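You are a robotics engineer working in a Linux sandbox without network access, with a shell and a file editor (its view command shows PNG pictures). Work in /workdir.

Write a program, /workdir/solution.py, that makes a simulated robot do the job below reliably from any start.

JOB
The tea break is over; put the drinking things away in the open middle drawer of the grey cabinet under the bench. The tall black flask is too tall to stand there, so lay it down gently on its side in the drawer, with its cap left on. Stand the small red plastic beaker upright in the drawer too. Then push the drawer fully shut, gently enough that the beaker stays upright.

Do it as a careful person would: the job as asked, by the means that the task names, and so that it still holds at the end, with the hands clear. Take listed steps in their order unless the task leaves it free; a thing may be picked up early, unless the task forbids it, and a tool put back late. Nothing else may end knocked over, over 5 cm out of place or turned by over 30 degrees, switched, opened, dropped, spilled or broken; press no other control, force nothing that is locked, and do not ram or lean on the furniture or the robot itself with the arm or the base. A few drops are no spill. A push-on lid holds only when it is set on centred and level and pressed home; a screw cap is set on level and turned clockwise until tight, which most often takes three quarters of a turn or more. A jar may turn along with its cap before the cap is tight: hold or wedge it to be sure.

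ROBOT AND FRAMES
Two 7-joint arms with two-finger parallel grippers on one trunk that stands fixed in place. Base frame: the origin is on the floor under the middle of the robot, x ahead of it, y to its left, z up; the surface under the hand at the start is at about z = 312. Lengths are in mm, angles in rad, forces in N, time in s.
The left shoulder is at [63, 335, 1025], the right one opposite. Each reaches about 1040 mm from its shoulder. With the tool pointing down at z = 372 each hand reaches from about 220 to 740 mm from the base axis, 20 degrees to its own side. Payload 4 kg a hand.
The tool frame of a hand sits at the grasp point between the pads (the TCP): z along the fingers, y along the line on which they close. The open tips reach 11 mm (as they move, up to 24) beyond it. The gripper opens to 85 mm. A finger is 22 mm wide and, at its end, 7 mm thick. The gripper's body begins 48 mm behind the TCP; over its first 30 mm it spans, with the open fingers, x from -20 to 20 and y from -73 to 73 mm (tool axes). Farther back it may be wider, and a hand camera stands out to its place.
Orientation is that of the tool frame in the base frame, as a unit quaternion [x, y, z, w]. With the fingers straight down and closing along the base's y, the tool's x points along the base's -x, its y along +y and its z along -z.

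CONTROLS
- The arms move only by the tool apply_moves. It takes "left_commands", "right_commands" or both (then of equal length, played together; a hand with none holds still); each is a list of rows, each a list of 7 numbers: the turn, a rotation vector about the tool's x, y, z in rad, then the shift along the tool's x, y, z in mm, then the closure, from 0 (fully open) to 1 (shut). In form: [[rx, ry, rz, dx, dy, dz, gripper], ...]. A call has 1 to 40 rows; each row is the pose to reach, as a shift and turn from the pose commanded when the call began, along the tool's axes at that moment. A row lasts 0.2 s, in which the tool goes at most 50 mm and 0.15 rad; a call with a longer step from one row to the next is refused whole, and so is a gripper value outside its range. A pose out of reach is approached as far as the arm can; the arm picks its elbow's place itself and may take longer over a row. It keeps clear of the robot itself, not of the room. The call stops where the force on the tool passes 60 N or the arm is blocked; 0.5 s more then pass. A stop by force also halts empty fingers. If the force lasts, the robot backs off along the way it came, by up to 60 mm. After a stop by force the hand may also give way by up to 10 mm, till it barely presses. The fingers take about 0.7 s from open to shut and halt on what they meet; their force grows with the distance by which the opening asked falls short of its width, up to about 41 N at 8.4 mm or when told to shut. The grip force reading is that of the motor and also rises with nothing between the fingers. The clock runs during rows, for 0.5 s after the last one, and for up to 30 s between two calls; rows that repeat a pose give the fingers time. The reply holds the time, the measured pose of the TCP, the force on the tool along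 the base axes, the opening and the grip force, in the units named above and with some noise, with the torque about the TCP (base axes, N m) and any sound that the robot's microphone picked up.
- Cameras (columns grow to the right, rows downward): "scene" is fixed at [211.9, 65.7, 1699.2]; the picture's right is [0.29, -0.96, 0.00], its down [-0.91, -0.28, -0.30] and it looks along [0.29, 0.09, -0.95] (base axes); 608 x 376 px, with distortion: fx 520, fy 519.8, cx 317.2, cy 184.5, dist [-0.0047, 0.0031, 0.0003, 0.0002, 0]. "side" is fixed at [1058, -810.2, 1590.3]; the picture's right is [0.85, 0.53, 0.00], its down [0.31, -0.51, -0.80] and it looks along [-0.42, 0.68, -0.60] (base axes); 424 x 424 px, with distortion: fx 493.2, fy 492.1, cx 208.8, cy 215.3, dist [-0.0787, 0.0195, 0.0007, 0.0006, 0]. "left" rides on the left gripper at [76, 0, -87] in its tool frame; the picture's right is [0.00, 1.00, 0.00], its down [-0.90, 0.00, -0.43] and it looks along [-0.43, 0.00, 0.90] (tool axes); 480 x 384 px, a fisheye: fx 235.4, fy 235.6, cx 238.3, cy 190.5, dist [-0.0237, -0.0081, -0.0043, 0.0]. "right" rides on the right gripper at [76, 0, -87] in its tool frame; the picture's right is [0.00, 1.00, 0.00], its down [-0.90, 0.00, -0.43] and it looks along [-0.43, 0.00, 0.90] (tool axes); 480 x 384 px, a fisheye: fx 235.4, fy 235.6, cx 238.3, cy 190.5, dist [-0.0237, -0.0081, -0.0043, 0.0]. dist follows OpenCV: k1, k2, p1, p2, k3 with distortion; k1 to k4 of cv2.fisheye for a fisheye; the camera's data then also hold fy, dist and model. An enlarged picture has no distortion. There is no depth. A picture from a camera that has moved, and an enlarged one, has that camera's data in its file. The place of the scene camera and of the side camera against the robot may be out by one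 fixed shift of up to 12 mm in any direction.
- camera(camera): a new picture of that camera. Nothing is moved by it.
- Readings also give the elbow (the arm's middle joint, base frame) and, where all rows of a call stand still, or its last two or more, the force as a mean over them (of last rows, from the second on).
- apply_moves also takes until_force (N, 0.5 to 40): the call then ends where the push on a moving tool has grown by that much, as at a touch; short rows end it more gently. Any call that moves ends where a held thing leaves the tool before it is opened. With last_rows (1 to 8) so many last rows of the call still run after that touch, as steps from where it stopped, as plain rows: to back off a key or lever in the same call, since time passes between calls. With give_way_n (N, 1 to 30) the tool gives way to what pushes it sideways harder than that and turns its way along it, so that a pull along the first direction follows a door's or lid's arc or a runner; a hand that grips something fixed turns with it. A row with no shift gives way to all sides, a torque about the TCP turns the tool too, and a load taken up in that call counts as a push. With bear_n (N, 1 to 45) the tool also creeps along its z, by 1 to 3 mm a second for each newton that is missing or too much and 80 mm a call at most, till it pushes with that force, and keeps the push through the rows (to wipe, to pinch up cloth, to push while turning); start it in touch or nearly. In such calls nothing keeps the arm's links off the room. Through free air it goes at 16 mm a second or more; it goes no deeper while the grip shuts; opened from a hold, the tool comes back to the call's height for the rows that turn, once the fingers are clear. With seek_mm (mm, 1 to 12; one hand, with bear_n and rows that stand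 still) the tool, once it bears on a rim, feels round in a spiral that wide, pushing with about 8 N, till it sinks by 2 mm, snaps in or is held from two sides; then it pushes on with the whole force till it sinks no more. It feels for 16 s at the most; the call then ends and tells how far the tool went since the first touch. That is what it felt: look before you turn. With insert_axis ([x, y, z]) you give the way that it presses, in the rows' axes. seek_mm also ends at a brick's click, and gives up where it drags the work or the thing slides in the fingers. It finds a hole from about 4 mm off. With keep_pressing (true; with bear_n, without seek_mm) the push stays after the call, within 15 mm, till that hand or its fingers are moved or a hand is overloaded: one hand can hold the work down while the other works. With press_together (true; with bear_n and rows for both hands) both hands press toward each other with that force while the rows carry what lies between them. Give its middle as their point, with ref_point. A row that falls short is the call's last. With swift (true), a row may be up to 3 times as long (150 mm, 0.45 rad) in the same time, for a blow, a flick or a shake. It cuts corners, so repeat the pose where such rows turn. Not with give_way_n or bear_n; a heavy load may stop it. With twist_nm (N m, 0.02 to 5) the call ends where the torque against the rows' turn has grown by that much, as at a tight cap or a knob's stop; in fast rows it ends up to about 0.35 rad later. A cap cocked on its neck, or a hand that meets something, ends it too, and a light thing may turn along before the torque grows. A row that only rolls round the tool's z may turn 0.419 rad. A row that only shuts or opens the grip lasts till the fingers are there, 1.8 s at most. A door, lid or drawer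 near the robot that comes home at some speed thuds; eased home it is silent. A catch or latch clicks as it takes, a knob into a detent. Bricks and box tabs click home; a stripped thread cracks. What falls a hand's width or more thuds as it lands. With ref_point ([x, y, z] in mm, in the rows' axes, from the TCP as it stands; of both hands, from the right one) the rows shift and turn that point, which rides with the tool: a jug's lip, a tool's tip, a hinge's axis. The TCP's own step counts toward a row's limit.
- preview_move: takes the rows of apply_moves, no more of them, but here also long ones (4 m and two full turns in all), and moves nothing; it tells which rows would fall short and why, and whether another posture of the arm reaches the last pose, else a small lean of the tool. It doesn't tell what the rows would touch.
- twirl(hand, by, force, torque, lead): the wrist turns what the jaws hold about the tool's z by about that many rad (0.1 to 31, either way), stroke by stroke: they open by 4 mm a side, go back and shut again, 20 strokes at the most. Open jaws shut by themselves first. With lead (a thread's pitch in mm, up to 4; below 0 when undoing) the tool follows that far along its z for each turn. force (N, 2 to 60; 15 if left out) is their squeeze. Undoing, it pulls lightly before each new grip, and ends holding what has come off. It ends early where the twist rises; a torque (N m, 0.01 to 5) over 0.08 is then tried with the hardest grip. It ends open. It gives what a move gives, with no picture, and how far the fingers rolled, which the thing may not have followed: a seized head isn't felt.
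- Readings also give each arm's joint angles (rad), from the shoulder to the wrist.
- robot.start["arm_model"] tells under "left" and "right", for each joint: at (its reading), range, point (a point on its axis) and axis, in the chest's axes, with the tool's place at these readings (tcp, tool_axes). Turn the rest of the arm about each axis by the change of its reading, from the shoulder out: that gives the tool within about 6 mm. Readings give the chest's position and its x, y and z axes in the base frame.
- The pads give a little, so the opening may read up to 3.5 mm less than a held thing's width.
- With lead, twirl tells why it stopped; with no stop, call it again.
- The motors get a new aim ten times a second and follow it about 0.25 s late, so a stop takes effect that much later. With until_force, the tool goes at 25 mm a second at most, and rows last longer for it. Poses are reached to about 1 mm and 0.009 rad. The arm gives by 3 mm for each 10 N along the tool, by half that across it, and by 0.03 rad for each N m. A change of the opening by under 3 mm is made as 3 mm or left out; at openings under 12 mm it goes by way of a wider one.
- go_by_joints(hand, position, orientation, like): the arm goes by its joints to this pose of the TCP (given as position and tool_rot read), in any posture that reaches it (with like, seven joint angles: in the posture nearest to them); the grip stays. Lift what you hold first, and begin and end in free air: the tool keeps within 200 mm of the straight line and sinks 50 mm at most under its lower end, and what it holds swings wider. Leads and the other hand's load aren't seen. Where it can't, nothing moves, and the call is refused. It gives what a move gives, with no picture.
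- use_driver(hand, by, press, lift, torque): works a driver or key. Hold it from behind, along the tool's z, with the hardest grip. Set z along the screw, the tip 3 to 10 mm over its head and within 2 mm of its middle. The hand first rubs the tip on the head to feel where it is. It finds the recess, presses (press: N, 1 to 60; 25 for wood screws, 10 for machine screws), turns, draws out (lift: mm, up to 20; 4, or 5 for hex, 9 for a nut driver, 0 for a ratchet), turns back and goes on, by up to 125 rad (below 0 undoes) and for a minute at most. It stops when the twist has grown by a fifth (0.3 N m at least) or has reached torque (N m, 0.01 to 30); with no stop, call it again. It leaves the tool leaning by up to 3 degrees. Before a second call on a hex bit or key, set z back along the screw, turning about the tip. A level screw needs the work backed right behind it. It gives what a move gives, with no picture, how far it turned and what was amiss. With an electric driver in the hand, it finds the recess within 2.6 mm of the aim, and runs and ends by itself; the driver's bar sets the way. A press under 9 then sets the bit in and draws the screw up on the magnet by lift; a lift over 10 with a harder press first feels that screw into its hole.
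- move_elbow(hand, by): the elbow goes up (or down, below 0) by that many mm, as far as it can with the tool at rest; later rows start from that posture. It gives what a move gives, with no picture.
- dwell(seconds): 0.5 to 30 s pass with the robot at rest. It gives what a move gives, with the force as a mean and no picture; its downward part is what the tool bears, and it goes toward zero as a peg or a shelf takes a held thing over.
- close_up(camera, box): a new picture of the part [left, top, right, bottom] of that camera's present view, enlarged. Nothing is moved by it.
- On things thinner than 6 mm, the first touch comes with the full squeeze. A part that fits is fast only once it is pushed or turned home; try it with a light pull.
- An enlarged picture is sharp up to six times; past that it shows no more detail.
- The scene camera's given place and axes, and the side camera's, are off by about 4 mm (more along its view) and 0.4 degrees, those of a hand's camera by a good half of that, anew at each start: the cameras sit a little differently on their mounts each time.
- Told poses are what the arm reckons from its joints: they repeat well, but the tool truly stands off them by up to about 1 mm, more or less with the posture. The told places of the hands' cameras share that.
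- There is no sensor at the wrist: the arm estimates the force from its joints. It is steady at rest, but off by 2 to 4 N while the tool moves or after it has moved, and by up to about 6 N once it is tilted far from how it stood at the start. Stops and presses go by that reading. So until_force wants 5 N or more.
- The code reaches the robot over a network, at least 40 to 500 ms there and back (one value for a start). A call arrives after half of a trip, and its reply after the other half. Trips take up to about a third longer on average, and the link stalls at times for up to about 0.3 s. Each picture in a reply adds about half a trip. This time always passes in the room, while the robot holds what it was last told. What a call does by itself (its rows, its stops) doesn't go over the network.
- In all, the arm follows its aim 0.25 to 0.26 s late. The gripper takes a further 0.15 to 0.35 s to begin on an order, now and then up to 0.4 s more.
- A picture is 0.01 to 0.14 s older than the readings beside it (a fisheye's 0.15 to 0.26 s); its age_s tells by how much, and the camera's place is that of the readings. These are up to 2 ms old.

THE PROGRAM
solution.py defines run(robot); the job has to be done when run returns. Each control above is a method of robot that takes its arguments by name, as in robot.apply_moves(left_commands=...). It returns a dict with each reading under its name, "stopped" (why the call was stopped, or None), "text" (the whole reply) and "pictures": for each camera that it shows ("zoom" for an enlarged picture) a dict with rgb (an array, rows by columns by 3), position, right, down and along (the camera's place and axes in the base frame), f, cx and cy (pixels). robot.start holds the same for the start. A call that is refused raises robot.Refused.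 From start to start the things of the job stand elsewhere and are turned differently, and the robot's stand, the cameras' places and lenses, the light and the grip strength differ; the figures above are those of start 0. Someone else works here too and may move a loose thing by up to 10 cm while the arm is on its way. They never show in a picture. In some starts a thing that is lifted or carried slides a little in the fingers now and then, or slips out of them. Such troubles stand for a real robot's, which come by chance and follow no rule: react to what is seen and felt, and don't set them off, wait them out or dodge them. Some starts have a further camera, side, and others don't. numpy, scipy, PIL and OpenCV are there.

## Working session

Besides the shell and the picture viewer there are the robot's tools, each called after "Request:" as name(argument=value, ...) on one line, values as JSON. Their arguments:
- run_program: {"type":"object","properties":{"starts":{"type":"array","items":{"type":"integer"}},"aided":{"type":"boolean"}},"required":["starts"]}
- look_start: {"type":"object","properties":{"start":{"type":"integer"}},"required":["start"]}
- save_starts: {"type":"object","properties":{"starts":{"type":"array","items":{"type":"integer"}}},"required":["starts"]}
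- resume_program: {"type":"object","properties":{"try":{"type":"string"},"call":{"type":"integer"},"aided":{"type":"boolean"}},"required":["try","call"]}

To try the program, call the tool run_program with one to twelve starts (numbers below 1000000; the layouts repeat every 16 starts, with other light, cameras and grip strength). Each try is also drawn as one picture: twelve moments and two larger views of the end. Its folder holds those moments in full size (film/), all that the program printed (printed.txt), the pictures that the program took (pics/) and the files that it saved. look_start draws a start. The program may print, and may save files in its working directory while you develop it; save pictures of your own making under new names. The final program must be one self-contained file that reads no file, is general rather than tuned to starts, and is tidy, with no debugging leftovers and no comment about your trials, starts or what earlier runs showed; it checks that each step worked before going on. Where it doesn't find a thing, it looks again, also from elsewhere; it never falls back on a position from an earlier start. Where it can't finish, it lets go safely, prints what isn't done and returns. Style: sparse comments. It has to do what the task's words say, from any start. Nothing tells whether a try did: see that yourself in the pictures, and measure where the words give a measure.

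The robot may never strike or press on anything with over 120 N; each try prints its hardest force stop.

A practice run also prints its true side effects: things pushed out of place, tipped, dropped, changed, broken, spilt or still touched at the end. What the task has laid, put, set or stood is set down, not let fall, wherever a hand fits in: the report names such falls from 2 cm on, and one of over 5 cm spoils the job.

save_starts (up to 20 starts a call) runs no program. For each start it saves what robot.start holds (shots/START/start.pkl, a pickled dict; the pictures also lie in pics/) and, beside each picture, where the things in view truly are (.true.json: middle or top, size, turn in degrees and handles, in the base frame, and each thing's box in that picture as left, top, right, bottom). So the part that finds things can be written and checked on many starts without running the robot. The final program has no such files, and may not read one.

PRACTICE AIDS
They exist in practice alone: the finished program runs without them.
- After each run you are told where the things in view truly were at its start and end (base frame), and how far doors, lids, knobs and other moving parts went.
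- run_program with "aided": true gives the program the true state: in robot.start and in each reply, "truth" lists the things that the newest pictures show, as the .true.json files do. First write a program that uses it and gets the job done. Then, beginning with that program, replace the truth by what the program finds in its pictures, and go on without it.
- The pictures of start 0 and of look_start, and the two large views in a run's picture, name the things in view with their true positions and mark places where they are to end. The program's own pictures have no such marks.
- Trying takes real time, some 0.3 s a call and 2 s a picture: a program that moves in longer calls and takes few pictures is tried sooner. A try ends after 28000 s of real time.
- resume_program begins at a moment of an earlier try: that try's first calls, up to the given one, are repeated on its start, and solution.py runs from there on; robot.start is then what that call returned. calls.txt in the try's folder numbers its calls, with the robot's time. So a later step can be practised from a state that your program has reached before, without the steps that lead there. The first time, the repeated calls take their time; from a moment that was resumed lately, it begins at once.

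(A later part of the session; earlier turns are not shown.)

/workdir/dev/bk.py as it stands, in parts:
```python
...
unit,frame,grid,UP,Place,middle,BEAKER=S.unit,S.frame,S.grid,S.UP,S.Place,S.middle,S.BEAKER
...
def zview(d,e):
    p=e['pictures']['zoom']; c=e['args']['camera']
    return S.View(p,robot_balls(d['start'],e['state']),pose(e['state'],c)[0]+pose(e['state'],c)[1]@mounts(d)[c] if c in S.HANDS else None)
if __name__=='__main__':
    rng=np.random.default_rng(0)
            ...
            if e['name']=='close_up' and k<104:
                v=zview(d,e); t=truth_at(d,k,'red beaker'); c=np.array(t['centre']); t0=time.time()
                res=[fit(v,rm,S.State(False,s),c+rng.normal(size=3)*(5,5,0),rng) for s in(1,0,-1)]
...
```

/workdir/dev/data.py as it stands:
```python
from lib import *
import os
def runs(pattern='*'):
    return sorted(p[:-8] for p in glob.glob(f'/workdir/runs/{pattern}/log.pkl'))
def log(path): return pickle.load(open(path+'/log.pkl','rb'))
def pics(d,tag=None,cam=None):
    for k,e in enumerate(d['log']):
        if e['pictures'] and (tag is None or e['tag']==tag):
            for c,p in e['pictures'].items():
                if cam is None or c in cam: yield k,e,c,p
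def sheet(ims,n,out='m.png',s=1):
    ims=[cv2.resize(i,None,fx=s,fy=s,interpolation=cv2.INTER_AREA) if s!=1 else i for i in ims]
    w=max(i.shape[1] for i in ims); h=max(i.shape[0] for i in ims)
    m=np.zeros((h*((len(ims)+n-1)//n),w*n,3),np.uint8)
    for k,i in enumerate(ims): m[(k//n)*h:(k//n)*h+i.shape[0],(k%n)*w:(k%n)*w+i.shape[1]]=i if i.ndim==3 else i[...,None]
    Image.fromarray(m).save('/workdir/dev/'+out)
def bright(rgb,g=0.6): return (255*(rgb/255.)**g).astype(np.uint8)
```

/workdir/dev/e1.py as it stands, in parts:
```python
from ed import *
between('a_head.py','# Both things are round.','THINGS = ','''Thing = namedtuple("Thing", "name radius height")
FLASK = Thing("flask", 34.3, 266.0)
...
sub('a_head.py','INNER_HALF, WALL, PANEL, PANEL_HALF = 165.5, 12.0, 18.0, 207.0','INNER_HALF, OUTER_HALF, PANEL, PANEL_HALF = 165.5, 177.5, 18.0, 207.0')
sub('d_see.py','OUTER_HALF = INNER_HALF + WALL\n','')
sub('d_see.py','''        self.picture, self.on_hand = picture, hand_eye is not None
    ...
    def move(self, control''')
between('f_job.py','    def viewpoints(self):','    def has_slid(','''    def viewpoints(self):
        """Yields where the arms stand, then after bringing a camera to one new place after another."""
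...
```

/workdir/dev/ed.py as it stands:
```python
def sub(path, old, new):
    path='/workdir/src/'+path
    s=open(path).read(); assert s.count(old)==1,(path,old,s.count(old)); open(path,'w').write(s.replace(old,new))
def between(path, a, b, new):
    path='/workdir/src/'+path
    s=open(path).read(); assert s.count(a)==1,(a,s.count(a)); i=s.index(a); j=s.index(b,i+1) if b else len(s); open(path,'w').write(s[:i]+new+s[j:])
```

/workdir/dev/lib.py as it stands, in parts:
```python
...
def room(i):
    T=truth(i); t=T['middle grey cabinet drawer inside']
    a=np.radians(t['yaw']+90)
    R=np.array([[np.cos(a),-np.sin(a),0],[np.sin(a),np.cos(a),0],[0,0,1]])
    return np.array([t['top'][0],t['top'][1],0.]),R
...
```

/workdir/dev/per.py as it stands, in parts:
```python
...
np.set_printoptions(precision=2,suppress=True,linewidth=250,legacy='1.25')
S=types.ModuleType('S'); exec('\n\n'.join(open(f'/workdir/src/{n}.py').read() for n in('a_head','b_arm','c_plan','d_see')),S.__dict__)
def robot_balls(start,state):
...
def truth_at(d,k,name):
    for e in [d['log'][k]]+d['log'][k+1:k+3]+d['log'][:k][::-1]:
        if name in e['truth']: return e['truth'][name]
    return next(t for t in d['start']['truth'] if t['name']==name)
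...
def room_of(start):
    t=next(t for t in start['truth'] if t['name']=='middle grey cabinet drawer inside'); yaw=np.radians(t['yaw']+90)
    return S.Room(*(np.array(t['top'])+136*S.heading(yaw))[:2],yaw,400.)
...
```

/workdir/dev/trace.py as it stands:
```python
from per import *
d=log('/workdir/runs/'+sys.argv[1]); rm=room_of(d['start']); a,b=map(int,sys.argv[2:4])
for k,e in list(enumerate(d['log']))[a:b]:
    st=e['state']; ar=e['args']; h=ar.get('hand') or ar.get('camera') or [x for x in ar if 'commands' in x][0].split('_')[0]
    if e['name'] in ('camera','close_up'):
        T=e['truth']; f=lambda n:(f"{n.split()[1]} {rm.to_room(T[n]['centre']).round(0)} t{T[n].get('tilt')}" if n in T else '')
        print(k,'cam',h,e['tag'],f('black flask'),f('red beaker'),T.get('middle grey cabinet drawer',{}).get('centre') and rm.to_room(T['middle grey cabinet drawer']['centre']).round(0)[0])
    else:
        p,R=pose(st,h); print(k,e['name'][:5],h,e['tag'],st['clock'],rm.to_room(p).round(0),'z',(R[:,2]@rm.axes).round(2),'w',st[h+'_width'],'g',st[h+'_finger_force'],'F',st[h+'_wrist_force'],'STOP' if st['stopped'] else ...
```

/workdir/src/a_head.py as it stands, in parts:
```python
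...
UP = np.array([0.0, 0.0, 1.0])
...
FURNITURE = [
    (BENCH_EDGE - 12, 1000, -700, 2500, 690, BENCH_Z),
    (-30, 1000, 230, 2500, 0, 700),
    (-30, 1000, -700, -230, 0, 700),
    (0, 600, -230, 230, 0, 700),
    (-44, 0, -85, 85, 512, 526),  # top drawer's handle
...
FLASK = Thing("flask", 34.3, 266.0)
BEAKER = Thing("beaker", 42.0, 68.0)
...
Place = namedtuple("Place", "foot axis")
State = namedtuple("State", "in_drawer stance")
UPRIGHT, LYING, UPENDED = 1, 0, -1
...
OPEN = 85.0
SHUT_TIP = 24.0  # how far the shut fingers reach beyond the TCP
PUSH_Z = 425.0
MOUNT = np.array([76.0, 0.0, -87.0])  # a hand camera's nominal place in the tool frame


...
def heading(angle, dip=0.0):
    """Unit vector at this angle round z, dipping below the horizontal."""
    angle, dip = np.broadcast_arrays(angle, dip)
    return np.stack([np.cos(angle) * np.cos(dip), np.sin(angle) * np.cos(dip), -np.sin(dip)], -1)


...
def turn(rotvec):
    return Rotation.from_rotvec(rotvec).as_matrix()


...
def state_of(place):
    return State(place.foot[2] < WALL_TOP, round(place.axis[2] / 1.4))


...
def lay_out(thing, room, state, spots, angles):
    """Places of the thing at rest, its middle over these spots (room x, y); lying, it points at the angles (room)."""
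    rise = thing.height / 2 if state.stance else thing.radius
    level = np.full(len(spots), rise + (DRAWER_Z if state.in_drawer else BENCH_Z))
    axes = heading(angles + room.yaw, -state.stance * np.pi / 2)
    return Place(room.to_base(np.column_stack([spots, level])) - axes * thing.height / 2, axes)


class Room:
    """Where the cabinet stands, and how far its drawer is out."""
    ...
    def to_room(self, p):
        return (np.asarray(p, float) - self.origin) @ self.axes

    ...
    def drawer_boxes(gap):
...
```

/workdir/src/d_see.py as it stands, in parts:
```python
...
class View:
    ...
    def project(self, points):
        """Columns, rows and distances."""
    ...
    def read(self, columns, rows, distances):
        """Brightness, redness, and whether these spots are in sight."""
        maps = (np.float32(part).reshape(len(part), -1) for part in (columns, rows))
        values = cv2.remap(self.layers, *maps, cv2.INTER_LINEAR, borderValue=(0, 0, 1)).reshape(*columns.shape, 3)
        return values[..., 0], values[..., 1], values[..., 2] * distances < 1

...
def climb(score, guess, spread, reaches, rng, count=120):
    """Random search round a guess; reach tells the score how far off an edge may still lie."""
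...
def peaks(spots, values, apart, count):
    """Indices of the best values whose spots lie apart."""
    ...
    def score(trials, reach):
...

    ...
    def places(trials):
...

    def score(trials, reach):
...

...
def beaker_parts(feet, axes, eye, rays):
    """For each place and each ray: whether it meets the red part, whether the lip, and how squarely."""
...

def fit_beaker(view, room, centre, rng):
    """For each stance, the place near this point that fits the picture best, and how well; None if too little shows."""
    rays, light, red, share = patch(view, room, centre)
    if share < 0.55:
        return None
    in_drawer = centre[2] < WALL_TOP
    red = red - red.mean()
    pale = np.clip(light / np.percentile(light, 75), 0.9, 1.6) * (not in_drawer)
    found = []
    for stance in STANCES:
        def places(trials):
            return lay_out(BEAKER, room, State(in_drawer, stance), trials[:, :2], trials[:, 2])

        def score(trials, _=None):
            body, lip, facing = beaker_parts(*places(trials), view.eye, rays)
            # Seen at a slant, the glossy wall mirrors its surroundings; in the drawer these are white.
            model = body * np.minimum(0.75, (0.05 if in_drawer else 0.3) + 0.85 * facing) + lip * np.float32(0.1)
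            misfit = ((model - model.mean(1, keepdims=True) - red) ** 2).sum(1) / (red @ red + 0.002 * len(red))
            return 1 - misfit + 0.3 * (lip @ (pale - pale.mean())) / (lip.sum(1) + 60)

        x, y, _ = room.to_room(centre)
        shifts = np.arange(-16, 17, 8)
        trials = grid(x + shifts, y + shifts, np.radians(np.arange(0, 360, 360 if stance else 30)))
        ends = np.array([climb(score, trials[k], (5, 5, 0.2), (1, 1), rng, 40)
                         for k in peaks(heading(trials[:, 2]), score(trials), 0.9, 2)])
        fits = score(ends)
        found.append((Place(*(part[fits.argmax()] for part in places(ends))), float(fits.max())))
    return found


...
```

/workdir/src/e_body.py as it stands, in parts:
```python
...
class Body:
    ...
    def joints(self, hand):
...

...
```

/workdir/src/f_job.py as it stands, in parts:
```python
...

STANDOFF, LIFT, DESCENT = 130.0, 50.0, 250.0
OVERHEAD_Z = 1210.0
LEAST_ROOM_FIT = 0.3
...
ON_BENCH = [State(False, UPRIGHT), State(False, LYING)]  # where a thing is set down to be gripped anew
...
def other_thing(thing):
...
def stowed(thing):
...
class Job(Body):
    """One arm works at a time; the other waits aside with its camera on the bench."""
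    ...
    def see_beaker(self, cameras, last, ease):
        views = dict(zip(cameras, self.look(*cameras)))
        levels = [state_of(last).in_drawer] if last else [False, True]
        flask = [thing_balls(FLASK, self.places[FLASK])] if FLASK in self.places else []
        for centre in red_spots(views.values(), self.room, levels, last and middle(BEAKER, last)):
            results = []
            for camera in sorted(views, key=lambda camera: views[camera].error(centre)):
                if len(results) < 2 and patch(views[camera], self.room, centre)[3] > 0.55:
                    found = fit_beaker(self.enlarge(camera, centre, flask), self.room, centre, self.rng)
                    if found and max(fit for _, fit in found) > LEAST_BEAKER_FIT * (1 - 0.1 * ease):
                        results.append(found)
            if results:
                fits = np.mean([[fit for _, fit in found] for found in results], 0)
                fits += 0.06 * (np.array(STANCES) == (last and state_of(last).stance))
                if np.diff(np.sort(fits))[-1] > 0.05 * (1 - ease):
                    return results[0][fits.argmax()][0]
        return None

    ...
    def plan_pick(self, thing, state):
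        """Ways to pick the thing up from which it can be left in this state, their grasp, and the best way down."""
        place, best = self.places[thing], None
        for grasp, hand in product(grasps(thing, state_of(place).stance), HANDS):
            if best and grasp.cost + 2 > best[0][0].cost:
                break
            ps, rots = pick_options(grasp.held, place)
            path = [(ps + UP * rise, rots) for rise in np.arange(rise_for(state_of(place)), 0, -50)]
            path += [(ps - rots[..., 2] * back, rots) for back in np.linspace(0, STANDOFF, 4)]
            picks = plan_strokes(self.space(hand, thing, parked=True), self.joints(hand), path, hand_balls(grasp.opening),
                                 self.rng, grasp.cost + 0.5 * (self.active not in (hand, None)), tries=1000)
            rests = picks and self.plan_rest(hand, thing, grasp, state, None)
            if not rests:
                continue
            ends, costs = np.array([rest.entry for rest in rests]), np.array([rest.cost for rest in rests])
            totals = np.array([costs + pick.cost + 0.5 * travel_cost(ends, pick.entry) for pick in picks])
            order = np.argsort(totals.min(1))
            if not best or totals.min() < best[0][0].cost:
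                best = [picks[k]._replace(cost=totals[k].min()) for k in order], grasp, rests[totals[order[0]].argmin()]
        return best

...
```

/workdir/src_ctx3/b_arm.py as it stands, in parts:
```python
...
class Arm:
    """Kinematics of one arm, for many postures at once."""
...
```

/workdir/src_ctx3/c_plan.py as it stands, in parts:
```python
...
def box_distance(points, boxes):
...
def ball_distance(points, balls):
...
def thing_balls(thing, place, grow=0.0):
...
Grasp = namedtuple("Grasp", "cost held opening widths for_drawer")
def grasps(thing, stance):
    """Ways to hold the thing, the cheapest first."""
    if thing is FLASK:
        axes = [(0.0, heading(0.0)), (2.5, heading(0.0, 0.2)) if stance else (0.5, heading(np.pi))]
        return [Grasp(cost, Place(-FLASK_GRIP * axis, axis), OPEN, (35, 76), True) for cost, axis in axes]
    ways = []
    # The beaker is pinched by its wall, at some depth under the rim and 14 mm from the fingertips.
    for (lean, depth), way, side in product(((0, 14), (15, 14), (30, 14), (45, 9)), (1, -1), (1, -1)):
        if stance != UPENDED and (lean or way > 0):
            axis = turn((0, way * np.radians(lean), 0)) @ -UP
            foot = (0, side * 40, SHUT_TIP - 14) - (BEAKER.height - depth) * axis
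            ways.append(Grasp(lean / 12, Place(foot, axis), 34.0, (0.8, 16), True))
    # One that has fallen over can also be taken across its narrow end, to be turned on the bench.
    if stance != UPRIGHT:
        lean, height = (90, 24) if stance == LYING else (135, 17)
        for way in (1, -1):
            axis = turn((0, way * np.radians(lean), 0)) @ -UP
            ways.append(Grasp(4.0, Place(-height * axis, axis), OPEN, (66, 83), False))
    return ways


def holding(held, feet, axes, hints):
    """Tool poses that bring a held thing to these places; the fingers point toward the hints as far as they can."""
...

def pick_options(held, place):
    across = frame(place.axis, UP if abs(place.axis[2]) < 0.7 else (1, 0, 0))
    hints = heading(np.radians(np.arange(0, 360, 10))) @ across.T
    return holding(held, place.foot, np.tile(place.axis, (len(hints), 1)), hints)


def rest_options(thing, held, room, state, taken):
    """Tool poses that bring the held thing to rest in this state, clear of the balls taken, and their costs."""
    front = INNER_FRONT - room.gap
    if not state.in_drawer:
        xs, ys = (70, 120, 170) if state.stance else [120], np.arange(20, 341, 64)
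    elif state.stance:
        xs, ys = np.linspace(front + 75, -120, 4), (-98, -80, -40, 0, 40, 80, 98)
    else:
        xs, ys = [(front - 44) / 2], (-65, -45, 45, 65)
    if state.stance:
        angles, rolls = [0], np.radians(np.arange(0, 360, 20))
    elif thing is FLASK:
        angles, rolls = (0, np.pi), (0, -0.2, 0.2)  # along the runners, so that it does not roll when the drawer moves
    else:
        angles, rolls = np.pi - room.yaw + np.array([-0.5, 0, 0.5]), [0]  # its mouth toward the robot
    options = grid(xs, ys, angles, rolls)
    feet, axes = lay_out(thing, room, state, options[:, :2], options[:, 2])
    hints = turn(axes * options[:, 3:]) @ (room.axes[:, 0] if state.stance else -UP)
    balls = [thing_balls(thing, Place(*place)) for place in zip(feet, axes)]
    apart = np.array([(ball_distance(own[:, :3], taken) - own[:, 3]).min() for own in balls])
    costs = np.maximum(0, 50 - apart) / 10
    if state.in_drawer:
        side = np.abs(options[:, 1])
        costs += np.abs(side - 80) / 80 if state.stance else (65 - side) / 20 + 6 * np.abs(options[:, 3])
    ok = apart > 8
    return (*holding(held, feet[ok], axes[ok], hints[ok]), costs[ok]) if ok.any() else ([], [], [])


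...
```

```bash
cd /workdir/runs; grep beaker 018_start74/notes.txt | cut -c1-190 | tail -42; echo;  grep beaker 018_start78/notes.txt | cut -c1-190 | tail -22; echo; grep -h "BAD\|NONE" 018_start7[5-9]/notes.txt | cut -c1-190
```

```text
16 find beaker [0, 1] fits [[1.04, 0.78, 0.74], [1.01, 0.77, 0.69]] t 0.9 err [ 2. -1.  0.] tilt 0/0 
27 pick/check_way/track beaker [0, 1] fits [[1.0, 0.69, 0.68], [1.04, 0.78, 0.74]] t 1.0 err [1. 1. 0.] tilt 0/0 
33 pick/check_way/track beaker [0, 1] fits [[0.99, 0.65, 0.66], [1.05, 0.78, 0.74]] t 0.8 err [2. 2. 0.] tilt 0/0 
42 put/track beaker [0, 1] fits [[1.04, 0.78, 0.75], [1.04, 0.75, 0.85]] t 0.7 err [ 2. -1.  0.] tilt 0/0 
71 put/check_way/track beaker [0, 1] fits [[1.04, 0.78, 0.75], [1.04, 0.75, 0.85]] t 0.8 err [ 2. -1.  0.] tilt 0/0 
83 find beaker [0, 1] fits [[1.05, 0.79, 0.74], [1.04, 0.75, 0.85]] t 1.0 err [ 2. -1.  0.] tilt 0/0 
93 pick/track beaker [0, 1] fits [[1.07, 0.85, 0.9]] t 0.6 err [1. 0. 0.] tilt 0/0 
98 pick/track beaker [0, 1] fits [[1.05, 0.79, 0.82]] t 0.3 err [1. 1. 0.] tilt 0/0 
103 pick/track beaker NONE fits [[0.25, 0.61, 0.43]] t 0.4
110 find beaker [0, 1] fits [[1.06, 0.86, 0.9], [1.01, 0.77, 0.69]] t 1.0 err [1. 0. 0.] tilt 0/0 
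113 pick/track beaker [0, 1] fits [[1.06, 0.85, 0.89]] t 0.4 err [1. 0. 0.] tilt 0/0 
118 pick/track beaker [0, 1] fits [[1.05, 0.8, 0.69]] t 0.3 err [1. 0. 0.] tilt 0/0 
123 pick/track beaker NONE fits [[0.29, 0.62, 0.42]] t 0.4
130 find beaker [0, 1] fits [[1.06, 0.86, 0.9], [1.01, 0.77, 0.69]] t 1.4 err [2. 1. 0.] tilt 0/0 
133 pick/track beaker [0, 1] fits [[1.07, 0.85, 0.89]] t 0.5 err [1. 0. 0.] tilt 0/0 
138 pick/track beaker [0, 1] fits [[1.05, 0.82, 0.83]] t 0.4 err [1. 0. 0.] tilt 0/0 
143 pick/track beaker [0, 1] fits [[0.99, 0.54, 0.66]] t 0.4 err [1. 1. 0.] tilt 0/0 
161 find beaker [0, 0] fits [[0.62, 1.03, 0.74], [0.23, 0.94, 0.4]] t 1.4 err [ 1. -0.  0.] tilt 90/88 
169 pick/track beaker [0, 0] fits [[0.51, 0.76, 0.61]] t 0.4 err [-12.   6.   0.] tilt 90/88 
176 find beaker [0, 0] fits [[0.53, 0.79, 0.59], [0.22, 0.91, 0.39]] t 1.3 err [-13.   2.   0.] tilt 90/88 
188 pick/track beaker NONE fits [[0.05, 0.37, 0.31], [-0.06, 0.52, 0.02]] t 0.9
196 find beaker [0, 0] fits [[0.06, 0.69, 0.16], [0.53, 1.03, 0.72], [0.53, 1.01, 0.58]] t 1.7 err [ 1. -1.  0.] tilt 90/88 
202 pick/track beaker [0, 0] fits [[0.63, 0.7, 0.44]] t 0.5 err [-11. -17.   0.] tilt 90/88 
209 find beaker [0, 0] fits [[0.41, 0.81, 0.4], [0.51, 1.03, 0.72]] t 1.3 err [-4. -6.  0.] tilt 90/88 
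215 pick/track beaker [0, 0] fits [[0.59, 0.68, 0.49]] t 0.4 err [ -9. -14.   0.] tilt 90/88 
222 find beaker [0, 0] fits [[0.36, 0.77, 0.44], [0.52, 1.03, 0.72]] t 1.4 err [-12.  -1.   0.] tilt 90/88 
228 pick/track beaker [0, 0] fits [[0.25, 0.73, 0.29]] t 0.6 err [-0. 10.  0.] tilt 90/88 
233 pick/track beaker [0, 0] fits [[0.49, 0.84, 0.53]] t 0.6 err [ 2. -4.  0.] tilt 90/88 
240 find beaker [0, 0] fits [[0.45, 0.84, 0.51], [0.51, 1.03, 0.72]] t 1.4 err [ 0. -4.  0.] tilt 90/88 
246 pick/track beaker [0, 0] fits [[0.6, 0.68, 0.48]] t 0.4 err [ -9. -15.   0.] tilt 90/88 
253 find beaker [0, 0] fits [[0.35, 0.81, 0.44], [0.52, 1.03, 0.72]] t 1.1 err [-2. -4.  0.] tilt 90/88 
259 pick/track beaker [0, 0] fits [[0.63, 0.71, 0.5]] t 0.5 err [ -9. -15.   0.] tilt 90/88 
266 find beaker [0, 0] fits [[0.44, 0.81, 0.47], [0.51, 1.03, 0.72]] t 1.2 err [-3. -5.  0.] tilt 90/88 

15 find beaker [0, 1] fits [[1.04, 0.81, 0.73], [0.99, 0.77, 0.72]] t 1.0 err [ 2. -2. -0.] tilt 0/0 
25 pick/check_way/track beaker [0, 1] fits [[1.04, 0.82, 0.72], [1.02, 0.72, 0.75]] t 0.9 err [ 3. -2. -0.] tilt 0/0 
31 pick/check_way/track beaker [0, 1] fits [[1.04, 0.81, 0.73], [1.03, 0.72, 0.75]] t 1.0 err [ 3. -2. -0.] tilt 0/0 
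40 put/track beaker [0, 1] fits [[1.04, 0.82, 0.73], [1.02, 0.73, 0.75]] t 1.0 err [ 3. -2. -0.] tilt 0/0 
82 put/check_way/track beaker [0, 1] fits [[1.04, 0.81, 0.72], [1.03, 0.72, 0.76]] t 0.7 err [ 3. -2. -0.] tilt 0/0 
94 find beaker [0, 1] fits [[1.04, 0.82, 0.73], [1.03, 0.72, 0.75]] t 1.0 err [ 3. -2. -0.] tilt 0/0 
104 pick/track beaker [0, 1] fits [[1.06, 0.87, 0.91]] t 0.4 err [ 1. -0. -0.] tilt 0/0 
109 pick/track beaker [0, 1] fits [[1.06, 0.85, 0.86]] t 0.4 err [ 1.  0. -0.] tilt 0/0 
114 pick/track beaker [0, 1] fits [[1.0, 0.64, 0.63]] t 0.3 err [ 1. -0. -0.] tilt 0/0 
132 find beaker [0, 0] fits [[0.58, 1.01, 0.73], [0.17, 0.92, 0.35]] t 1.2 err [-0. -4.  1.] tilt 90/90 
141 pick/track beaker [0, 0] fits [[0.31, 0.79, 0.59]] t 0.3 err [ 2. 12.  1.] tilt 90/90 
146 pick/track beaker [0, 0] fits [[0.2, 0.66, 0.34]] t 0.4 err [-1.  2.  1.] tilt 90/90 
153 find beaker [0, 0] fits [[0.3, 0.8, 0.56], [0.16, 0.91, 0.34]] t 1.5 err [2. 8. 1.] tilt 90/90 
159 pick/track beaker [0, 0] fits [[0.3, 0.78, 0.59]] t 0.5 err [ 1. 13.  1.] tilt 90/90 
165 pick/track beaker [0, 0] fits [[-0.36, -0.03, -0.47], [0.3, 0.68, 0.37]] t 0.6 err [-1.  0.  1.] tilt 90/90 
172 find beaker [0, 0] fits [[0.29, 0.78, 0.57], [0.14, 0.91, 0.32]] t 1.2 err [ 2. 10.  1.] tilt 90/90 
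178 pick/track beaker [0, 0] fits [[0.46, 0.84, 0.64]] t 0.5 err [1. 5. 1.] tilt 90/90 
183 pick/track beaker [0, 0] fits [[0.4, 0.79, 0.61]] t 0.4 err [-0.  4.  1.] tilt 90/90 
188 pick/track beaker [0, 0] fits [[0.2, 0.8, 0.42]] t 0.3 err [-0.  7.  1.] tilt 90/90 
219 find beaker [1, 1] fits [[0.83, 0.68, 0.59], [0.95, 0.77, 0.76]] t 1.2 err [-1. -0. -0.] tilt 0/0 
221 check_both/find beaker [1, 1] fits [[0.83, 0.68, 0.59], [0.95, 0.77, 0.76]] t 0.8 err [-0. -1. -0.] tilt 0/0 

25 pick/check_way/track beaker NONE fits [None] t 0.3
30 pick/check_way/track beaker NONE fits [None] t 0.2
37 put/track beaker NONE fits [] t 0.0
113 pick/check_way/track flask NONE fits [0.27] t 1.3
118 pick/check_way/track flask NONE fits [0.26] t 1.6
126 put/track flask NONE fits [0.26] t 1.5
148 pick/check_way/track flask [1, 0] fits [0.48] t 1.7 err [-27. -20.   0.] tilt 90/90 BAD
202 pick/check_way/track flask NONE fits [0.31] t 1.8
207 pick/check_way/track flask NONE fits [0.24] t 1.7
215 put/track flask NONE fits [0.24] t 1.9
240 pick/track beaker NONE fits [[0.34, 0.55, 0.42], [-0.0, 0.42, 0.43]] t 0.6
12 find flask NONE fits [0.16, 0.13, 0.03, 0.11] t 11.1
130 pick/check_way/track flask NONE fits [0.3] t 1.4
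138 put/track flask NONE fits [0.27] t 1.7
158 pick/check_way/track flask NONE fits [0.18] t 1.7
163 pick/check_way/track flask NONE fits [0.2] t 1.3
171 put/track flask NONE fits [0.22] t 1.4
```

```bash
cd /workdir/dev; cat > t_z2.py <<'P'
from per import *
from bk import zview
def panel(d,k,rm):
    e=d['log'][k]; v=zview(d,e); t=truth_at(d,k,'red beaker'); cen=np.array(t['centre'])
    res=S.fit_beaker(v,rm,cen,np.random.default_rng(0))
    xy=S.grid(*[np.arange(-76,76,0.76)]*2); pts=cen+xy@S.frame(cen-v.eye,(0.6,0.48,0.64))[:,:2].T
    u,w,dist=v.project(pts.reshape(200,200,3)); im=cv2.remap(np.asarray(v.picture['rgb']),u,w,cv2.INTER_LINEAR)
    _,red,sh=v.read(u,w,dist); im[~sh]=im[~sh]//2+np.array([0,0,90],np.uint8)
    o=np.zeros((200,200,3),np.uint8)
    if res:
        pl,s=res[1-round(1-t['tilt']/90)]
        B,L,F=S.beaker_parts(pl.foot[None],pl.axis[None],v.eye,np.float32(S.unit(pts-v.eye)))
        o[...,0]=(B*np.minimum(.75,(.05 if cen[2]<500 else .3)+.85*F)*255).reshape(200,200); o[L.reshape(200,200)]=255
        cv2.putText(o,'%d %s'%(k,np.array([x[1] for x in res])),(2,12),0,0.4,(255,255,0))
        cv2.putText(o,'%s d%.0f'%((S.middle(S.BEAKER,pl)-cen).round(0),np.linalg.norm(cen-v.eye)),(2,192),0,0.4,(255,255,0))
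    return [im,(red*300).astype(np.uint8),o]
if __name__=='__main__':
    ims=[]
    for a in sys.argv[1:]:
        r,ks=a.split(':'); d=log(runs(r)[0]); rm=room_of(d['start'])
        for k in ks.split(','): ims+=panel(d,int(k),rm)
    sheet(ims,6)
P
python t_z2.py '018*74:102,142,168,201,227' '018*78:140,145,187'; grep -l "12 find flask NONE" ../runs/018*/notes.txt
```

```text
../runs/018_start79/notes.txt
```

View /workdir/dev/m.png

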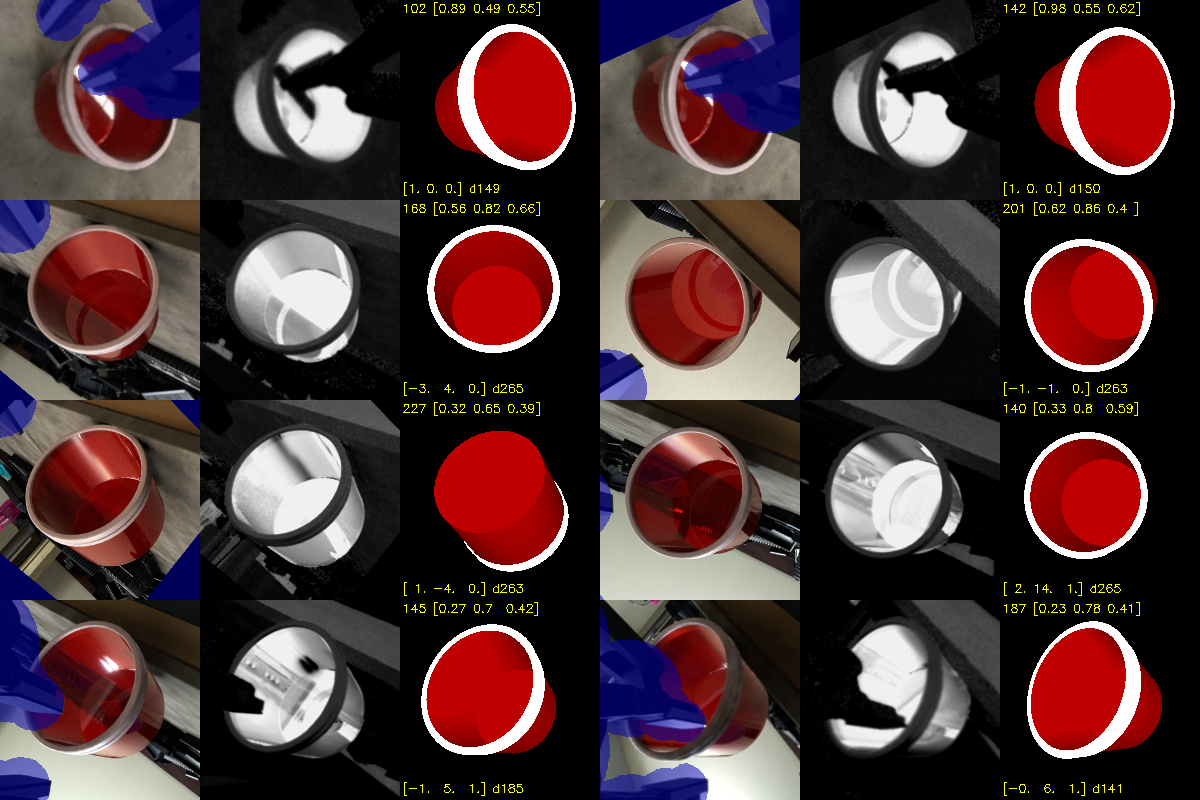

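```bash
cd /workdir/dev; for r in 77 79; do grep "slid" ../runs/018_start$r/notes.txt | cut -c1-150; done; python trace.py 018_start77 30 100 | grep -v "cam \(right\|left\|side\)" | cut -c1-170
```

```text
38 pick flask [0, 1] slid True err [ 2.  3. -0.] tilt 1/0 
68 pick flask [0, 1] slid True err [1. 2. 2.] tilt 1/0 
98 pick flask [0, 1] slid False err [2. 2. 4.] tilt 2/1 
103 put/travel flask [0, 1] slid False err [4. 1. 1.] tilt 21/23 
107 put/travel flask [0, 1] slid False err [6. 0. 0.] tilt 45/47 
112 put/travel flask [0, 0] slid False err [ 6. -2. -0.] tilt 72/72 
116 put/travel flask [0, 1] slid False err [2. 1. 1.] tilt 45/45 
120 put/travel flask [0, 1] slid False err [5. 6. 7.] tilt 36/37 
124 put/travel flask [0, 0] slid False err [2. 7. 1.] tilt 48/54 
129 put/travel flask [0, 0] slid False err [ 0.  2. -2.] tilt 55/59 
134 put/travel flask [0, 0] slid False err [-1.  1.  2.] tilt 64/62 
139 put/travel flask [0, 0] slid False err [-0.  0. -0.] tilt 78/78 
144 put/travel flask [0, 0] slid False err [-0.  0. -0.] tilt 87/88 
43 pick flask [0, 1] slid True err [-1.  2.  0.] tilt 3/1 
73 pick flask [0, 1] slid False err [-2. -0.  7.] tilt 0/0 
78 put/travel flask [0, 1] slid False err [1. 4. 8.] tilt 16/17 
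82 put/travel flask [0, 1] slid False err [2. 4. 3.] tilt 28/30 
86 put/travel flask [0, 0] slid False err [4. 2. 0.] tilt 52/51 
90 put/travel flask [0, 0] slid False err [ 2. -4.  5.] tilt 80/76 
95 put/travel flask [0, 0] slid False err [4. 2. 3.] tilt 79/76 
99 put/travel flask [0, 0] slid False err [2. 4. 5.] tilt 86/83 
103 put/travel flask [0, 0] slid False err [-1.  5. -1.] tilt 90/90 
30 cam scene pick/check_way/track flask [162. 251. 911.] t0 beaker [ 62.  24. 814.] t0 -200.0
31 apply right pick 80.7 [165. 252. 912.] z [0.91 0.42 0.  ] w 85.1 g 0.0 F [0.1, -1.9, 2.2]  
33 apply right pick/grip 83.3 [165. 252. 912.] z [0.91 0.42 0.01] w 68.0 g 38.8 F [-0.4, -1.7, 2.2]  
34 apply right pick 85.8 [165. 252. 962.] z [0.91 0.42 0.  ] w 67.6 g 38.5 F [-0.3, -1.7, -1.2]  
35 cam scene pick/has_slid flask [161. 250. 936.] t0 beaker [ 62.  24. 814.] t0 -200.0
38 apply right pick/set_down 92.8 [165. 252. 937.] z [0.91 0.42 0.  ] w 67.6 g 38.8 F [0.3, -1.7, 2.4] STOP 
39 apply right pick/set_down 94.0 [165. 252. 942.] z [0.91 0.42 0.  ] w 67.6 g 38.8 F [-0.2, -2.0, -0.2]  
40 apply right pick/set_down 96.8 [165. 252. 937.] z [0.91 0.42 0.  ] w 67.6 g 38.3 F [-0.3, -1.5, 1.7] STOP 
41 apply right pick/set_down/grip 98.5 [165. 252. 937.] z [0.91 0.42 0.  ] w 84.7 g 0.0 F [-0.2, -1.6, 1.3]  
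42 apply right back_off 101.1 [ 47. 197. 937.] z [0.91 0.42 0.  ] w 84.7 g 0.0 F [0.1, -1.7, 0.1]  
43 cam scene find flask [161. 250. 911.] t0 beaker [ 62.  24. 814.] t0 -200.0
47 go_by right pick/travel/go_by_joints 120.0 [ 47. 196. 931.] z [0.91 0.42 0.  ] w 84.7 g 0.0 F [0.1, -0.6, 2.0]  
48 go_by right pick/travel/go_by_joints 121.1 [ 48. 196. 924.] z [0.91 0.42 0.  ] w 84.7 g 0.0 F [0.5, -1.2, 1.3]  
49 go_by right pick/travel/go_by_joints 122.2 [ 47. 197. 918.] z [0.91 0.42 0.  ] w 84.7 g 0.1 F [0.7, -1.9, 1.2]  
50 go_by right pick/travel/go_by_joints 123.4 [ 47. 197. 912.] z [0.91 0.42 0.  ] w 84.7 g 0.1 F [-0.8, -0.9, 0.9]  
52 cam scene pick/check_way/track flask [161. 250. 911.] t0 beaker [ 62.  24. 814.] t0 -200.0
55 cam scene pick/check_way/track flask [161. 250. 911.] t0 beaker [ 62.  24. 814.] t0 -200.0
56 apply right pick 130.2 [109. 227. 911.] z [ 0.9   0.43 -0.  ] w 84.7 g 0.0 F [0.1, -1.2, 0.9]  
58 cam scene pick/check_way/track flask [161. 250. 911.] t0 beaker [ 62.  24. 814.] t0 -200.0
60 cam scene pick/check_way/track flask [161. 250. 911.] t0 beaker [ 62.  24. 814.] t0 -200.0
61 apply right pick 136.0 [165. 252. 913.] z [ 0.91  0.42 -0.  ] w 84.7 g 0.1 F [-0.2, -2.7, -0.3]  
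63 apply right pick/grip 138.5 [165. 252. 913.] z [ 0.91  0.42 -0.01] w 67.6 g 38.5 F [-0.3, -2.7, 0.2]  
64 apply right pick 141.0 [165. 251. 962.] z [ 0.91  0.42 -0.  ] w 67.3 g 38.6 F [-0.7, -1.4, -2.0]  
65 cam scene pick/has_slid flask [162. 250. 939.] t0 beaker [ 62.  24. 814.] t0 -200.0
68 apply right pick/set_down 148.0 [165. 251. 935.] z [ 0.91  0.42 -0.  ] w 67.3 g 38.4 F [0.2, -2.0, 2.0] STOP 
69 apply right pick/set_down 149.0 [164. 251. 939.] z [ 0.91  0.42 -0.  ] w 67.3 g 38.6 F [-0.4, -1.8, -1.7]  
70 apply right pick/set_down 151.7 [165. 251. 935.] z [0.91 0.42 0.  ] w 66.9 g 38.0 F [0.4, -1.7, 0.9] STOP 
71 apply right pick/set_down/grip 153.5 [165. 251. 935.] z [0.91 0.42 0.  ] w 85.1 g 0.1 F [-0.2, -1.7, 0.4]  
72 apply right back_off 156.1 [ 47. 197. 935.] z [0.91 0.42 0.  ] w 85.1 g 0.1 F [0.3, 0.0, 0.4]  
73 cam scene find flask [162. 248. 911.] t0 beaker [ 62.  24. 814.] t0 -200.0
77 go_by right pick/travel/go_by_joints 173.1 [ 47. 196. 930.] z [0.91 0.42 0.  ] w 85.1 g 0.0 F [0.8, -1.4, 0.8]  
78 go_by right pick/travel/go_by_joints 174.3 [ 47. 195. 925.] z [0.91 0.42 0.  ] w 85.1 g 0.1 F [0.6, -0.6, 1.7]  
79 go_by right pick/travel/go_by_joints 175.3 [ 46. 195. 918.] z [0.91 0.42 0.  ] w 85.1 g 0.1 F [0.0, -2.6, 1.7]  
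80 go_by right pick/travel/go_by_joints 176.3 [ 47. 195. 912.] z [0.91 0.42 0.  ] w 85.1 g 0.1 F [0.4, -2.4, 1.1]  
82 cam scene pick/check_way/track flask [162. 248. 911.] t0 beaker [ 62.  24. 814.] t0 -200.0
85 cam scene pick/check_way/track flask [162. 248. 911.] t0 beaker [ 62.  24. 814.] t0 -200.0
86 apply right pick 183.1 [110. 225. 912.] z [ 0.9   0.43 -0.  ] w 85.1 g 0.1 F [-0.3, -1.7, 1.2]  
88 cam scene pick/check_way/track flask [162. 248. 911.] t0 beaker [ 62.  24. 814.] t0 -200.0
90 cam scene pick/check_way/track flask [162. 248. 911.] t0 beaker [ 62.  24. 814.] t0 -200.0
91 apply right pick 189.0 [165. 250. 912.] z [0.9  0.43 0.  ] w 85.1 g 0.2 F [0.2, -2.6, 0.9]  
93 apply right pick/grip 192.0 [165. 249. 912.] z [0.91 0.42 0.  ] w 66.9 g 38.4 F [0.4, -2.2, 0.6]  
94 apply right pick 194.0 [164. 248. 962.] z [0.91 0.42 0.  ] w 65.9 g 36.1 F [0.1, -2.1, -2.5]  
95 cam scene pick/has_slid flask [160. 247. 957.] t1 beaker [ 62.  24. 814.] t0 -200.0
98 cam scene put/track flask [160. 247. 957.] t1 beaker [ 62.  24. 814.] t0 -200.0
99 apply right put/travel 204.9 [ 159.  143. 1008.] z [ 0.99  0.13 -0.1 ] w 65.9 g 36.3 F [-0.9, -0.8, -1.3]  
```

```bash
cd /workdir/dev; cat > e3.py <<'P'
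from ed import *
sub('d_see.py','def fit_beaker(view, room, centre, rng):','def fit_beaker(view, room, centre, rng, last=None):')
between('d_see.py','        x, y, _ = room.to_room(centre)\n','        fits = score(ends)\n','''        x, y, _ = room.to_room(centre)
        shifts = np.arange(-24, 25, 6 if stance else 8)
        trials = grid(x + shifts, y + shifts, np.radians(np.arange(0, 360, 360 if stance else 30)))
        guesses = list(trials[peaks(heading(trials[:, 2]), score(trials), 0.9, 3)])
        if last and state_of(last).stance == stance:
            guesses.append((*room.to_room(middle(BEAKER, last))[:2], np.arctan2(*last.axis[1::-1]) - room.yaw))
        ends = np.array([climb(score, guess, (4, 4, 0.2), (1, 1), rng, 40) for guess in guesses])
''')
sub('f_job.py','self.room, centre, self.rng)\n                    if found','self.room, centre, self.rng, last)\n                    if found')
between('c_plan.py','def pick_options(','def rest_options(','''def pick_options(thing, held, place):
    """Tool poses for a grasp; the beaker is only taken where the hand's camera looks down on it."""
    across = frame(place.axis, UP if abs(place.axis[2]) < 0.7 else (1, 0, 0))
    hints = heading(np.radians(np.arange(0, 360, 10))) @ across.T
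    ps, rots = holding(held, place.foot, np.tile(place.axis, (len(hints), 1)), hints)
    ok = (thing is FLASK) | (rots[:, 2] @ unit(MOUNT - UP * STANDOFF) > 0.52)
    return ps[ok], rots[ok]


''')
sub('f_job.py','pick_options(grasp.held, place)','pick_options(thing, grasp.held, place)')
sub('f_job.py','STANDOFF, LIFT, DESCENT = 130.0, 50.0, 250.0\n','')
sub('a_head.py','PUSH_Z = 425.0\n','PUSH_Z = 425.0\nSTANDOFF, LIFT, DESCENT = 130.0, 50.0, 250.0\n')
sub('c_plan.py','lean, height = (90, 24) if','lean, height = (90, 20) if')
P
python e3.py; cat fake.py | head -60
```

```text
"""Kinematic stand-in for the robot: no pictures, no contact."""
from lib import *
import importlib.util,sys,time
def load(path='/workdir/solution.py'):
    sp=importlib.util.spec_from_file_location('sol',path); S=importlib.util.module_from_spec(sp); sp.loader.exec_module(S); return S
class Fake:
    class Refused(Exception): pass
    def __init__(s,S,i):
        s.S=S; s.start=start(i); s.start['truth']=list(truth(i).values()); s.st={k:v for k,v in s.start.items() if k not in('pictures','arm_model')}
        s.arms={h:S.Arm(s.start,h) for h in S.HANDS}; s.trace=[]
    def set(s,h,q):
        p,R=s.arms[h].forward(q[None])[:2]; s.trace.append((h,q))
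        s.st.update({h+'_joint angles':q.round(3).tolist(),h+'_position':p[0].round(1).tolist(),h+'_tool_rot':Rot.from_matrix(R[0]).as_quat().tolist()})
    def go_by_joints(s,hand,position,orientation,like):
        s.set(hand,np.array(like)); return dict(s.st)
    def apply_moves(s,left_commands=None,right_commands=None,**k):
        for h,rows in(('left',left_commands),('right',right_commands)):
            if not rows: continue
            q=np.array(s.st[h+'_joint angles'])[None]; p,R=s.arms[h].forward(q)[:2]
            for r in rows:
                q,ok=s.arms[h].solve(q,p+R@np.array(r[3:6]),R@Rot.from_rotvec(r[:3]).as_matrix(),3); s.set(h,q[0])
                if not ok[0]: print('UNREACHED')
            g=rows[-1][6]; w=s.st[h+'_width']
            s.st[h+'_width']=85*(1-g) if g<1 else (68 if w>60 else 4 if w>0 else 0)
        return dict(s.st)
    def camera(s,camera): return {'stopped':None}
    def dwell(s,seconds): return dict(s.st)
if __name__=='__main__':
    S=load()
    for i in map(int,sys.argv[1:]):
        t=time.time(); print('=====',i); S.run(Fake(S,i)); print('time',time.time()-t)
```

```bash
cd /workdir/dev; cat > t_cover.py <<'P'
from data import *
import types,sys,time
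np.set_printoptions(precision=2,suppress=True,linewidth=250,legacy='1.25')
S=types.ModuleType('S'); exec('\n\n'.join(open(f'/workdir/src/{n}.py').read() for n in('a_head','b_arm','c_plan','d_see','e_body','f_job')),S.__dict__)
from per import room_of
def job_of(r):
    d=log(r); j=S.Job.__new__(S.Job); st=[e for e in d['log'] if e['tag'].startswith('survey')][-1]['state']
    j.state=st; j.rng=np.random.default_rng(0); j.arms={h:S.Arm(d['start'],h) for h in S.HANDS}; j.load=None
    r0=room_of(d['start']); j.room=S.Room(*r0.origin[:2],r0.yaw,400.); j.active='left'; j.booked=None; j.places={}
    j.parking={h:j.joints(h) for h in S.HANDS}; return j
def put(j,thing,state,xy,a):
    f,ax=S.lay_out(thing,j.room,state,np.array([xy],float),np.array([a],float)); j.places[thing]=S.Place(f[0],ax[0]); return j.places[thing]
if __name__=='__main__':
    thing={'b':S.BEAKER,'f':S.FLASK}[sys.argv[1]]; state=S.State(bool(int(sys.argv[2])),int(sys.argv[3])); n=int(sys.argv[4])
    rng=np.random.default_rng(1); R=runs('017*')+runs('018*7[59]'); out=[]
    for i in range(n):
        j=job_of(R[i%len(R)])
        if thing is S.BEAKER: fl=put(j,S.FLASK,S.State(True,0),(-206,-65),0)
        else: fl=put(j,S.BEAKER,S.State(False,1),rng.uniform((60,0),(200,350)),0)
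        while True:
            xy=rng.uniform(*(((-325,-120),(-40,120)) if state.in_drawer else ((20,-30),(220,350)))); a=rng.uniform(0,6.28)
            pl=put(j,thing,state,xy,a); b=S.thing_balls(thing,pl)
            if (S.ball_distance(b[:,:3],S.thing_balls(S.other_thing(thing),fl))-b[:,3]).min()>-8 and (S.box_distance(j.room.to_room(b[:,:3]),S.FURNITURE[1:]+j.room.drawer_boxes(400)[:5])-b[:,3]).min()>-6: break
        t=time.time(); res='NONE'
        for goal in [S.stowed(thing)]+S.ON_BENCH[:2-(state.stance==1)]:
            p=j.plan_pick(thing,goal)
            if p: res=f'{tuple(map(int,goal))} {p[0][0].hand} grasp {p[1].cost:.1f} cost {p[0][0].cost:.1f}'; break
        print(R[i%len(R)][-2:],xy.round(0),int(np.degrees(a)),res,'%.0fs'%(time.time()-t),flush=True)
P
export OMP_NUM_THREADS=1 OPENBLAS_NUM_THREADS=1; (python t_cover.py b 0 0 24 > o1.txt; python t_cover.py b 0 -1 8 > o3.txt) & (python t_cover.py b 1 0 20 > o2.txt;  python t_cover.py b 1 -1 8 > o4.txt); wait; paste o1.txt o2.txt | column -t -s$'\t'; paste o3.txt o4.txt | column -t -s$'\t'
```

```text
bash: column: command not found
bash: column: command not found
```

```bash
cd /workdir/dev; pr -m -t -w 140 o1.txt o2.txt | expand;  pr -m -t -w 140 o3.txt o4.txt | expand
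```

```text
64 [122. 331.] 51 (1, 1) left grasp 3.8 cost 7.2 5s                   64 [-179.  108.] 51 (0, 0) left grasp 4.0 cost 6.2 10s
65 [210.  88.] 152 (1, 1) left grasp 1.2 cost 3.4 4s                  65 [-317.   61.] 193 (0, 0) left grasp 4.0 cost 5.6 12s
66 [186. 125.] 197 (1, 1) left grasp 1.2 cost 3.1 1s                  66 [-231.   69.] 109 (0, 0) left grasp 4.0 cost 5.7 16s
67 [ 26. 256.] 193 (1, 1) left grasp 1.2 cost 3.5 4s                  67 [-51.  54.] 194 (1, 1) right grasp 3.8 cost 7.3 6s
68 [ 86. 270.] 109 (1, 1) left grasp 2.5 cost 8.2 4s                  68 [-104.   27.] 330 NONE 11s
69 [111.  21.] 145 (1, 1) left grasp 1.2 cost 3.5 3s                  69 [-307.   34.] 306 (0, 0) left grasp 4.0 cost 7.6 13s
70 [61. 70.] 269 (0, 0) left grasp 4.0 cost 5.7 8s                    70 [-283.   77.] 245 (1, 1) right grasp 3.8 cost 8.4 6s
71 [ 76. 154.] 352 (0, 0) left grasp 4.0 cost 5.5 8s                  71 [-80.  90.] 169 (1, 1) right grasp 3.8 cost 7.9 6s
72 [212. 245.] 194 (1, 1) right grasp 1.2 cost 3.5 3s                 72 [-120.   81.] 101 NONE 17s
73 [75. 31.] 348 (0, 0) left grasp 4.0 cost 5.6 8s                    73 [-264.   33.] 289 (0, 0) left grasp 4.0 cost 6.3 12s
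75 [123.  14.] 224 (1, 1) right grasp 3.8 cost 7.8 6s                 75 [-318.   42.] 330 NONE 9s
79 [175. 203.] 330 (0, 0) left grasp 4.0 cost 5.4 8s                  79 [-89.  93.] 237 (1, 1) left grasp 3.8 cost 9.2 3s
64 [ 28. 171.] 165 (1, 1) right grasp 1.2 cost 3.7 3s                 64 [-255.   64.] 76 (0, 0) left grasp 4.0 cost 5.9 10s
65 [ 32. 214.] 306 (0, 0) left grasp 4.0 cost 5.5 11s                 65 [-295.   32.] 136 (0, 0) left grasp 4.0 cost 6.1 11s
66 [139.  69.] 302 NONE 8s                                            66 [-118.   37.] 155 (1, 1) right grasp 3.8 cost 8.0 4s
67 [122. 164.] 270 (0, 0) left grasp 4.0 cost 5.4 11s                 67 [-78.  32.] 291 NONE 7s
68 [ 50. 281.] 245 (1, 1) right grasp 1.2 cost 3.6 2s                 68 [-205.   40.] 164 (0, 0) left grasp 4.0 cost 6.0 16s
69 [177.  43.] 288 NONE 7s                                            69 [-158.   82.] 261 (0, 0) left grasp 4.0 cost 6.3 14s
70 [58.  1.] 307 NONE 7s                                              70 [-48.  66.] 284 NONE 6s
71 [192. 303.] 169 (1, 1) right grasp 1.2 cost 3.8 3s                 71 [-109.   23.] 330 NONE 7s
72 [ 75. -27.] 232 (0, 0) left grasp 4.0 cost 7.8 10s                 
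73 [164. 288.] 101 (1, 1) left grasp 1.2 cost 4.1 2s                  
75 [ 63. 213.] 289 (1, 1) right grasp 3.8 cost 6.2 3s                 
79 [213.  27.] 173 (1, 1) left grasp 1.2 cost 2.9 1s                  
64 [122. 331.] 51 NONE 2s                                             64 [-179.  108.] 51 NONE 2s
65 [210.  88.] 152 NONE 3s                                            65 [-317.   61.] 193 NONE 1s
66 [186. 125.] 197 NONE 2s                                            66 [-231.   69.] 109 NONE 2s
67 [ 26. 256.] 193 NONE 2s                                            67 [-51.  54.] 194 NONE 1s
68 [ 86. 270.] 109 NONE 2s                                            68 [-104.   27.] 330 NONE 3s
69 [111.  21.] 145 NONE 2s                                            69 [-307.   34.] 306 NONE 3s
70 [61. 70.] 269 NONE 2s                                              70 [-283.   77.] 245 NONE 2s
71 [ 76. 154.] 352 NONE 2s                                            71 [-80.  90.] 169 NONE 2s
```

```bash
cd /workdir/dev; cat > e4.py <<'P'
from ed import *
between('c_plan.py','    # One that has fallen over','    return ways','''    # One that has fallen over can also be taken across its narrow end, to be turned on the bench.
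    for lean, way in product({UPRIGHT: (), LYING: (90, 110, 135), UPENDED: (130, 145)}[stance], (1, -1)):
        axis = turn((0, way * np.radians(lean), 0)) @ -UP
        ways.append(Grasp(3 + lean / 90, Place(-18 * axis, axis), OPEN, (66, 83), False))
''')
sub('c_plan.py','''        angles, rolls = np.pi - room.yaw + np.array([-0.5, 0, 0.5]), [0]  # its mouth toward the robot
''','''        angles, rolls = np.radians(np.arange(0, 360, 30)), (0, -0.4, 0.4)
''')
sub('c_plan.py','''    ok = apart > 8
''','''    elif thing is BEAKER and not state.stance:
        costs += 4 * (1 + axes[:, 0])  # with its mouth toward the robot it can be pinched next
    ok = apart > 8
''')
P
python e4.py; export OMP_NUM_THREADS=1 OPENBLAS_NUM_THREADS=1; (python t_cover.py b 0 0 24 > o1.txt; python t_cover.py b 0 -1 8 > o3.txt) & (python t_cover.py b 1 0 20 > o2.txt;  python t_cover.py b 1 -1 8 > o4.txt); wait;  pr -m -t -w 140 o1.txt o2.txt | expand | grep NONE;  pr -m -t -w 140 o3.txt o4.txt | expand
```

```text
75 [123.  14.] 224 (1, 1) right grasp 3.8 cost 7.8 5s                 75 [-318.   42.] 330 NONE 12s
67 [122. 164.] 270 (0, 0) left grasp 4.0 cost 5.6 10s                 67 [-78.  32.] 291 NONE 10s
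70 [58.  1.] 307 (0, 0) left grasp 4.2 cost 6.4 11s                   70 [-48.  66.] 284 NONE 9s
64 [122. 331.] 51 (0, 0) left grasp 4.4 cost 7.5 6s                   64 [-179.  108.] 51 (0, 0) right grasp 4.4 cost 11.5 5s
65 [210.  88.] 152 (0, 0) left grasp 4.4 cost 7.4 5s                  65 [-317.   61.] 193 NONE 5s
66 [186. 125.] 197 (0, 0) left grasp 4.4 cost 7.6 6s                  66 [-231.   69.] 109 (0, 0) right grasp 4.4 cost 11.9 6s
67 [ 26. 256.] 193 (0, 0) left grasp 4.4 cost 7.7 7s                  67 [-51.  54.] 194 NONE 3s
68 [ 86. 270.] 109 (0, 0) left grasp 4.4 cost 7.7 6s                  68 [-104.   27.] 330 (0, 0) left grasp 4.4 cost 10.8 6s
69 [111.  21.] 145 (0, 0) left grasp 4.4 cost 8.8 5s                  69 [-307.   34.] 306 NONE 5s
70 [61. 70.] 269 (0, 0) left grasp 4.4 cost 7.7 6s                    70 [-283.   77.] 245 NONE 4s
71 [ 76. 154.] 352 (0, 0) left grasp 4.4 cost 9.0 7s                  71 [-80.  90.] 169 (0, 0) right grasp 4.4 cost 12.2 4s
```

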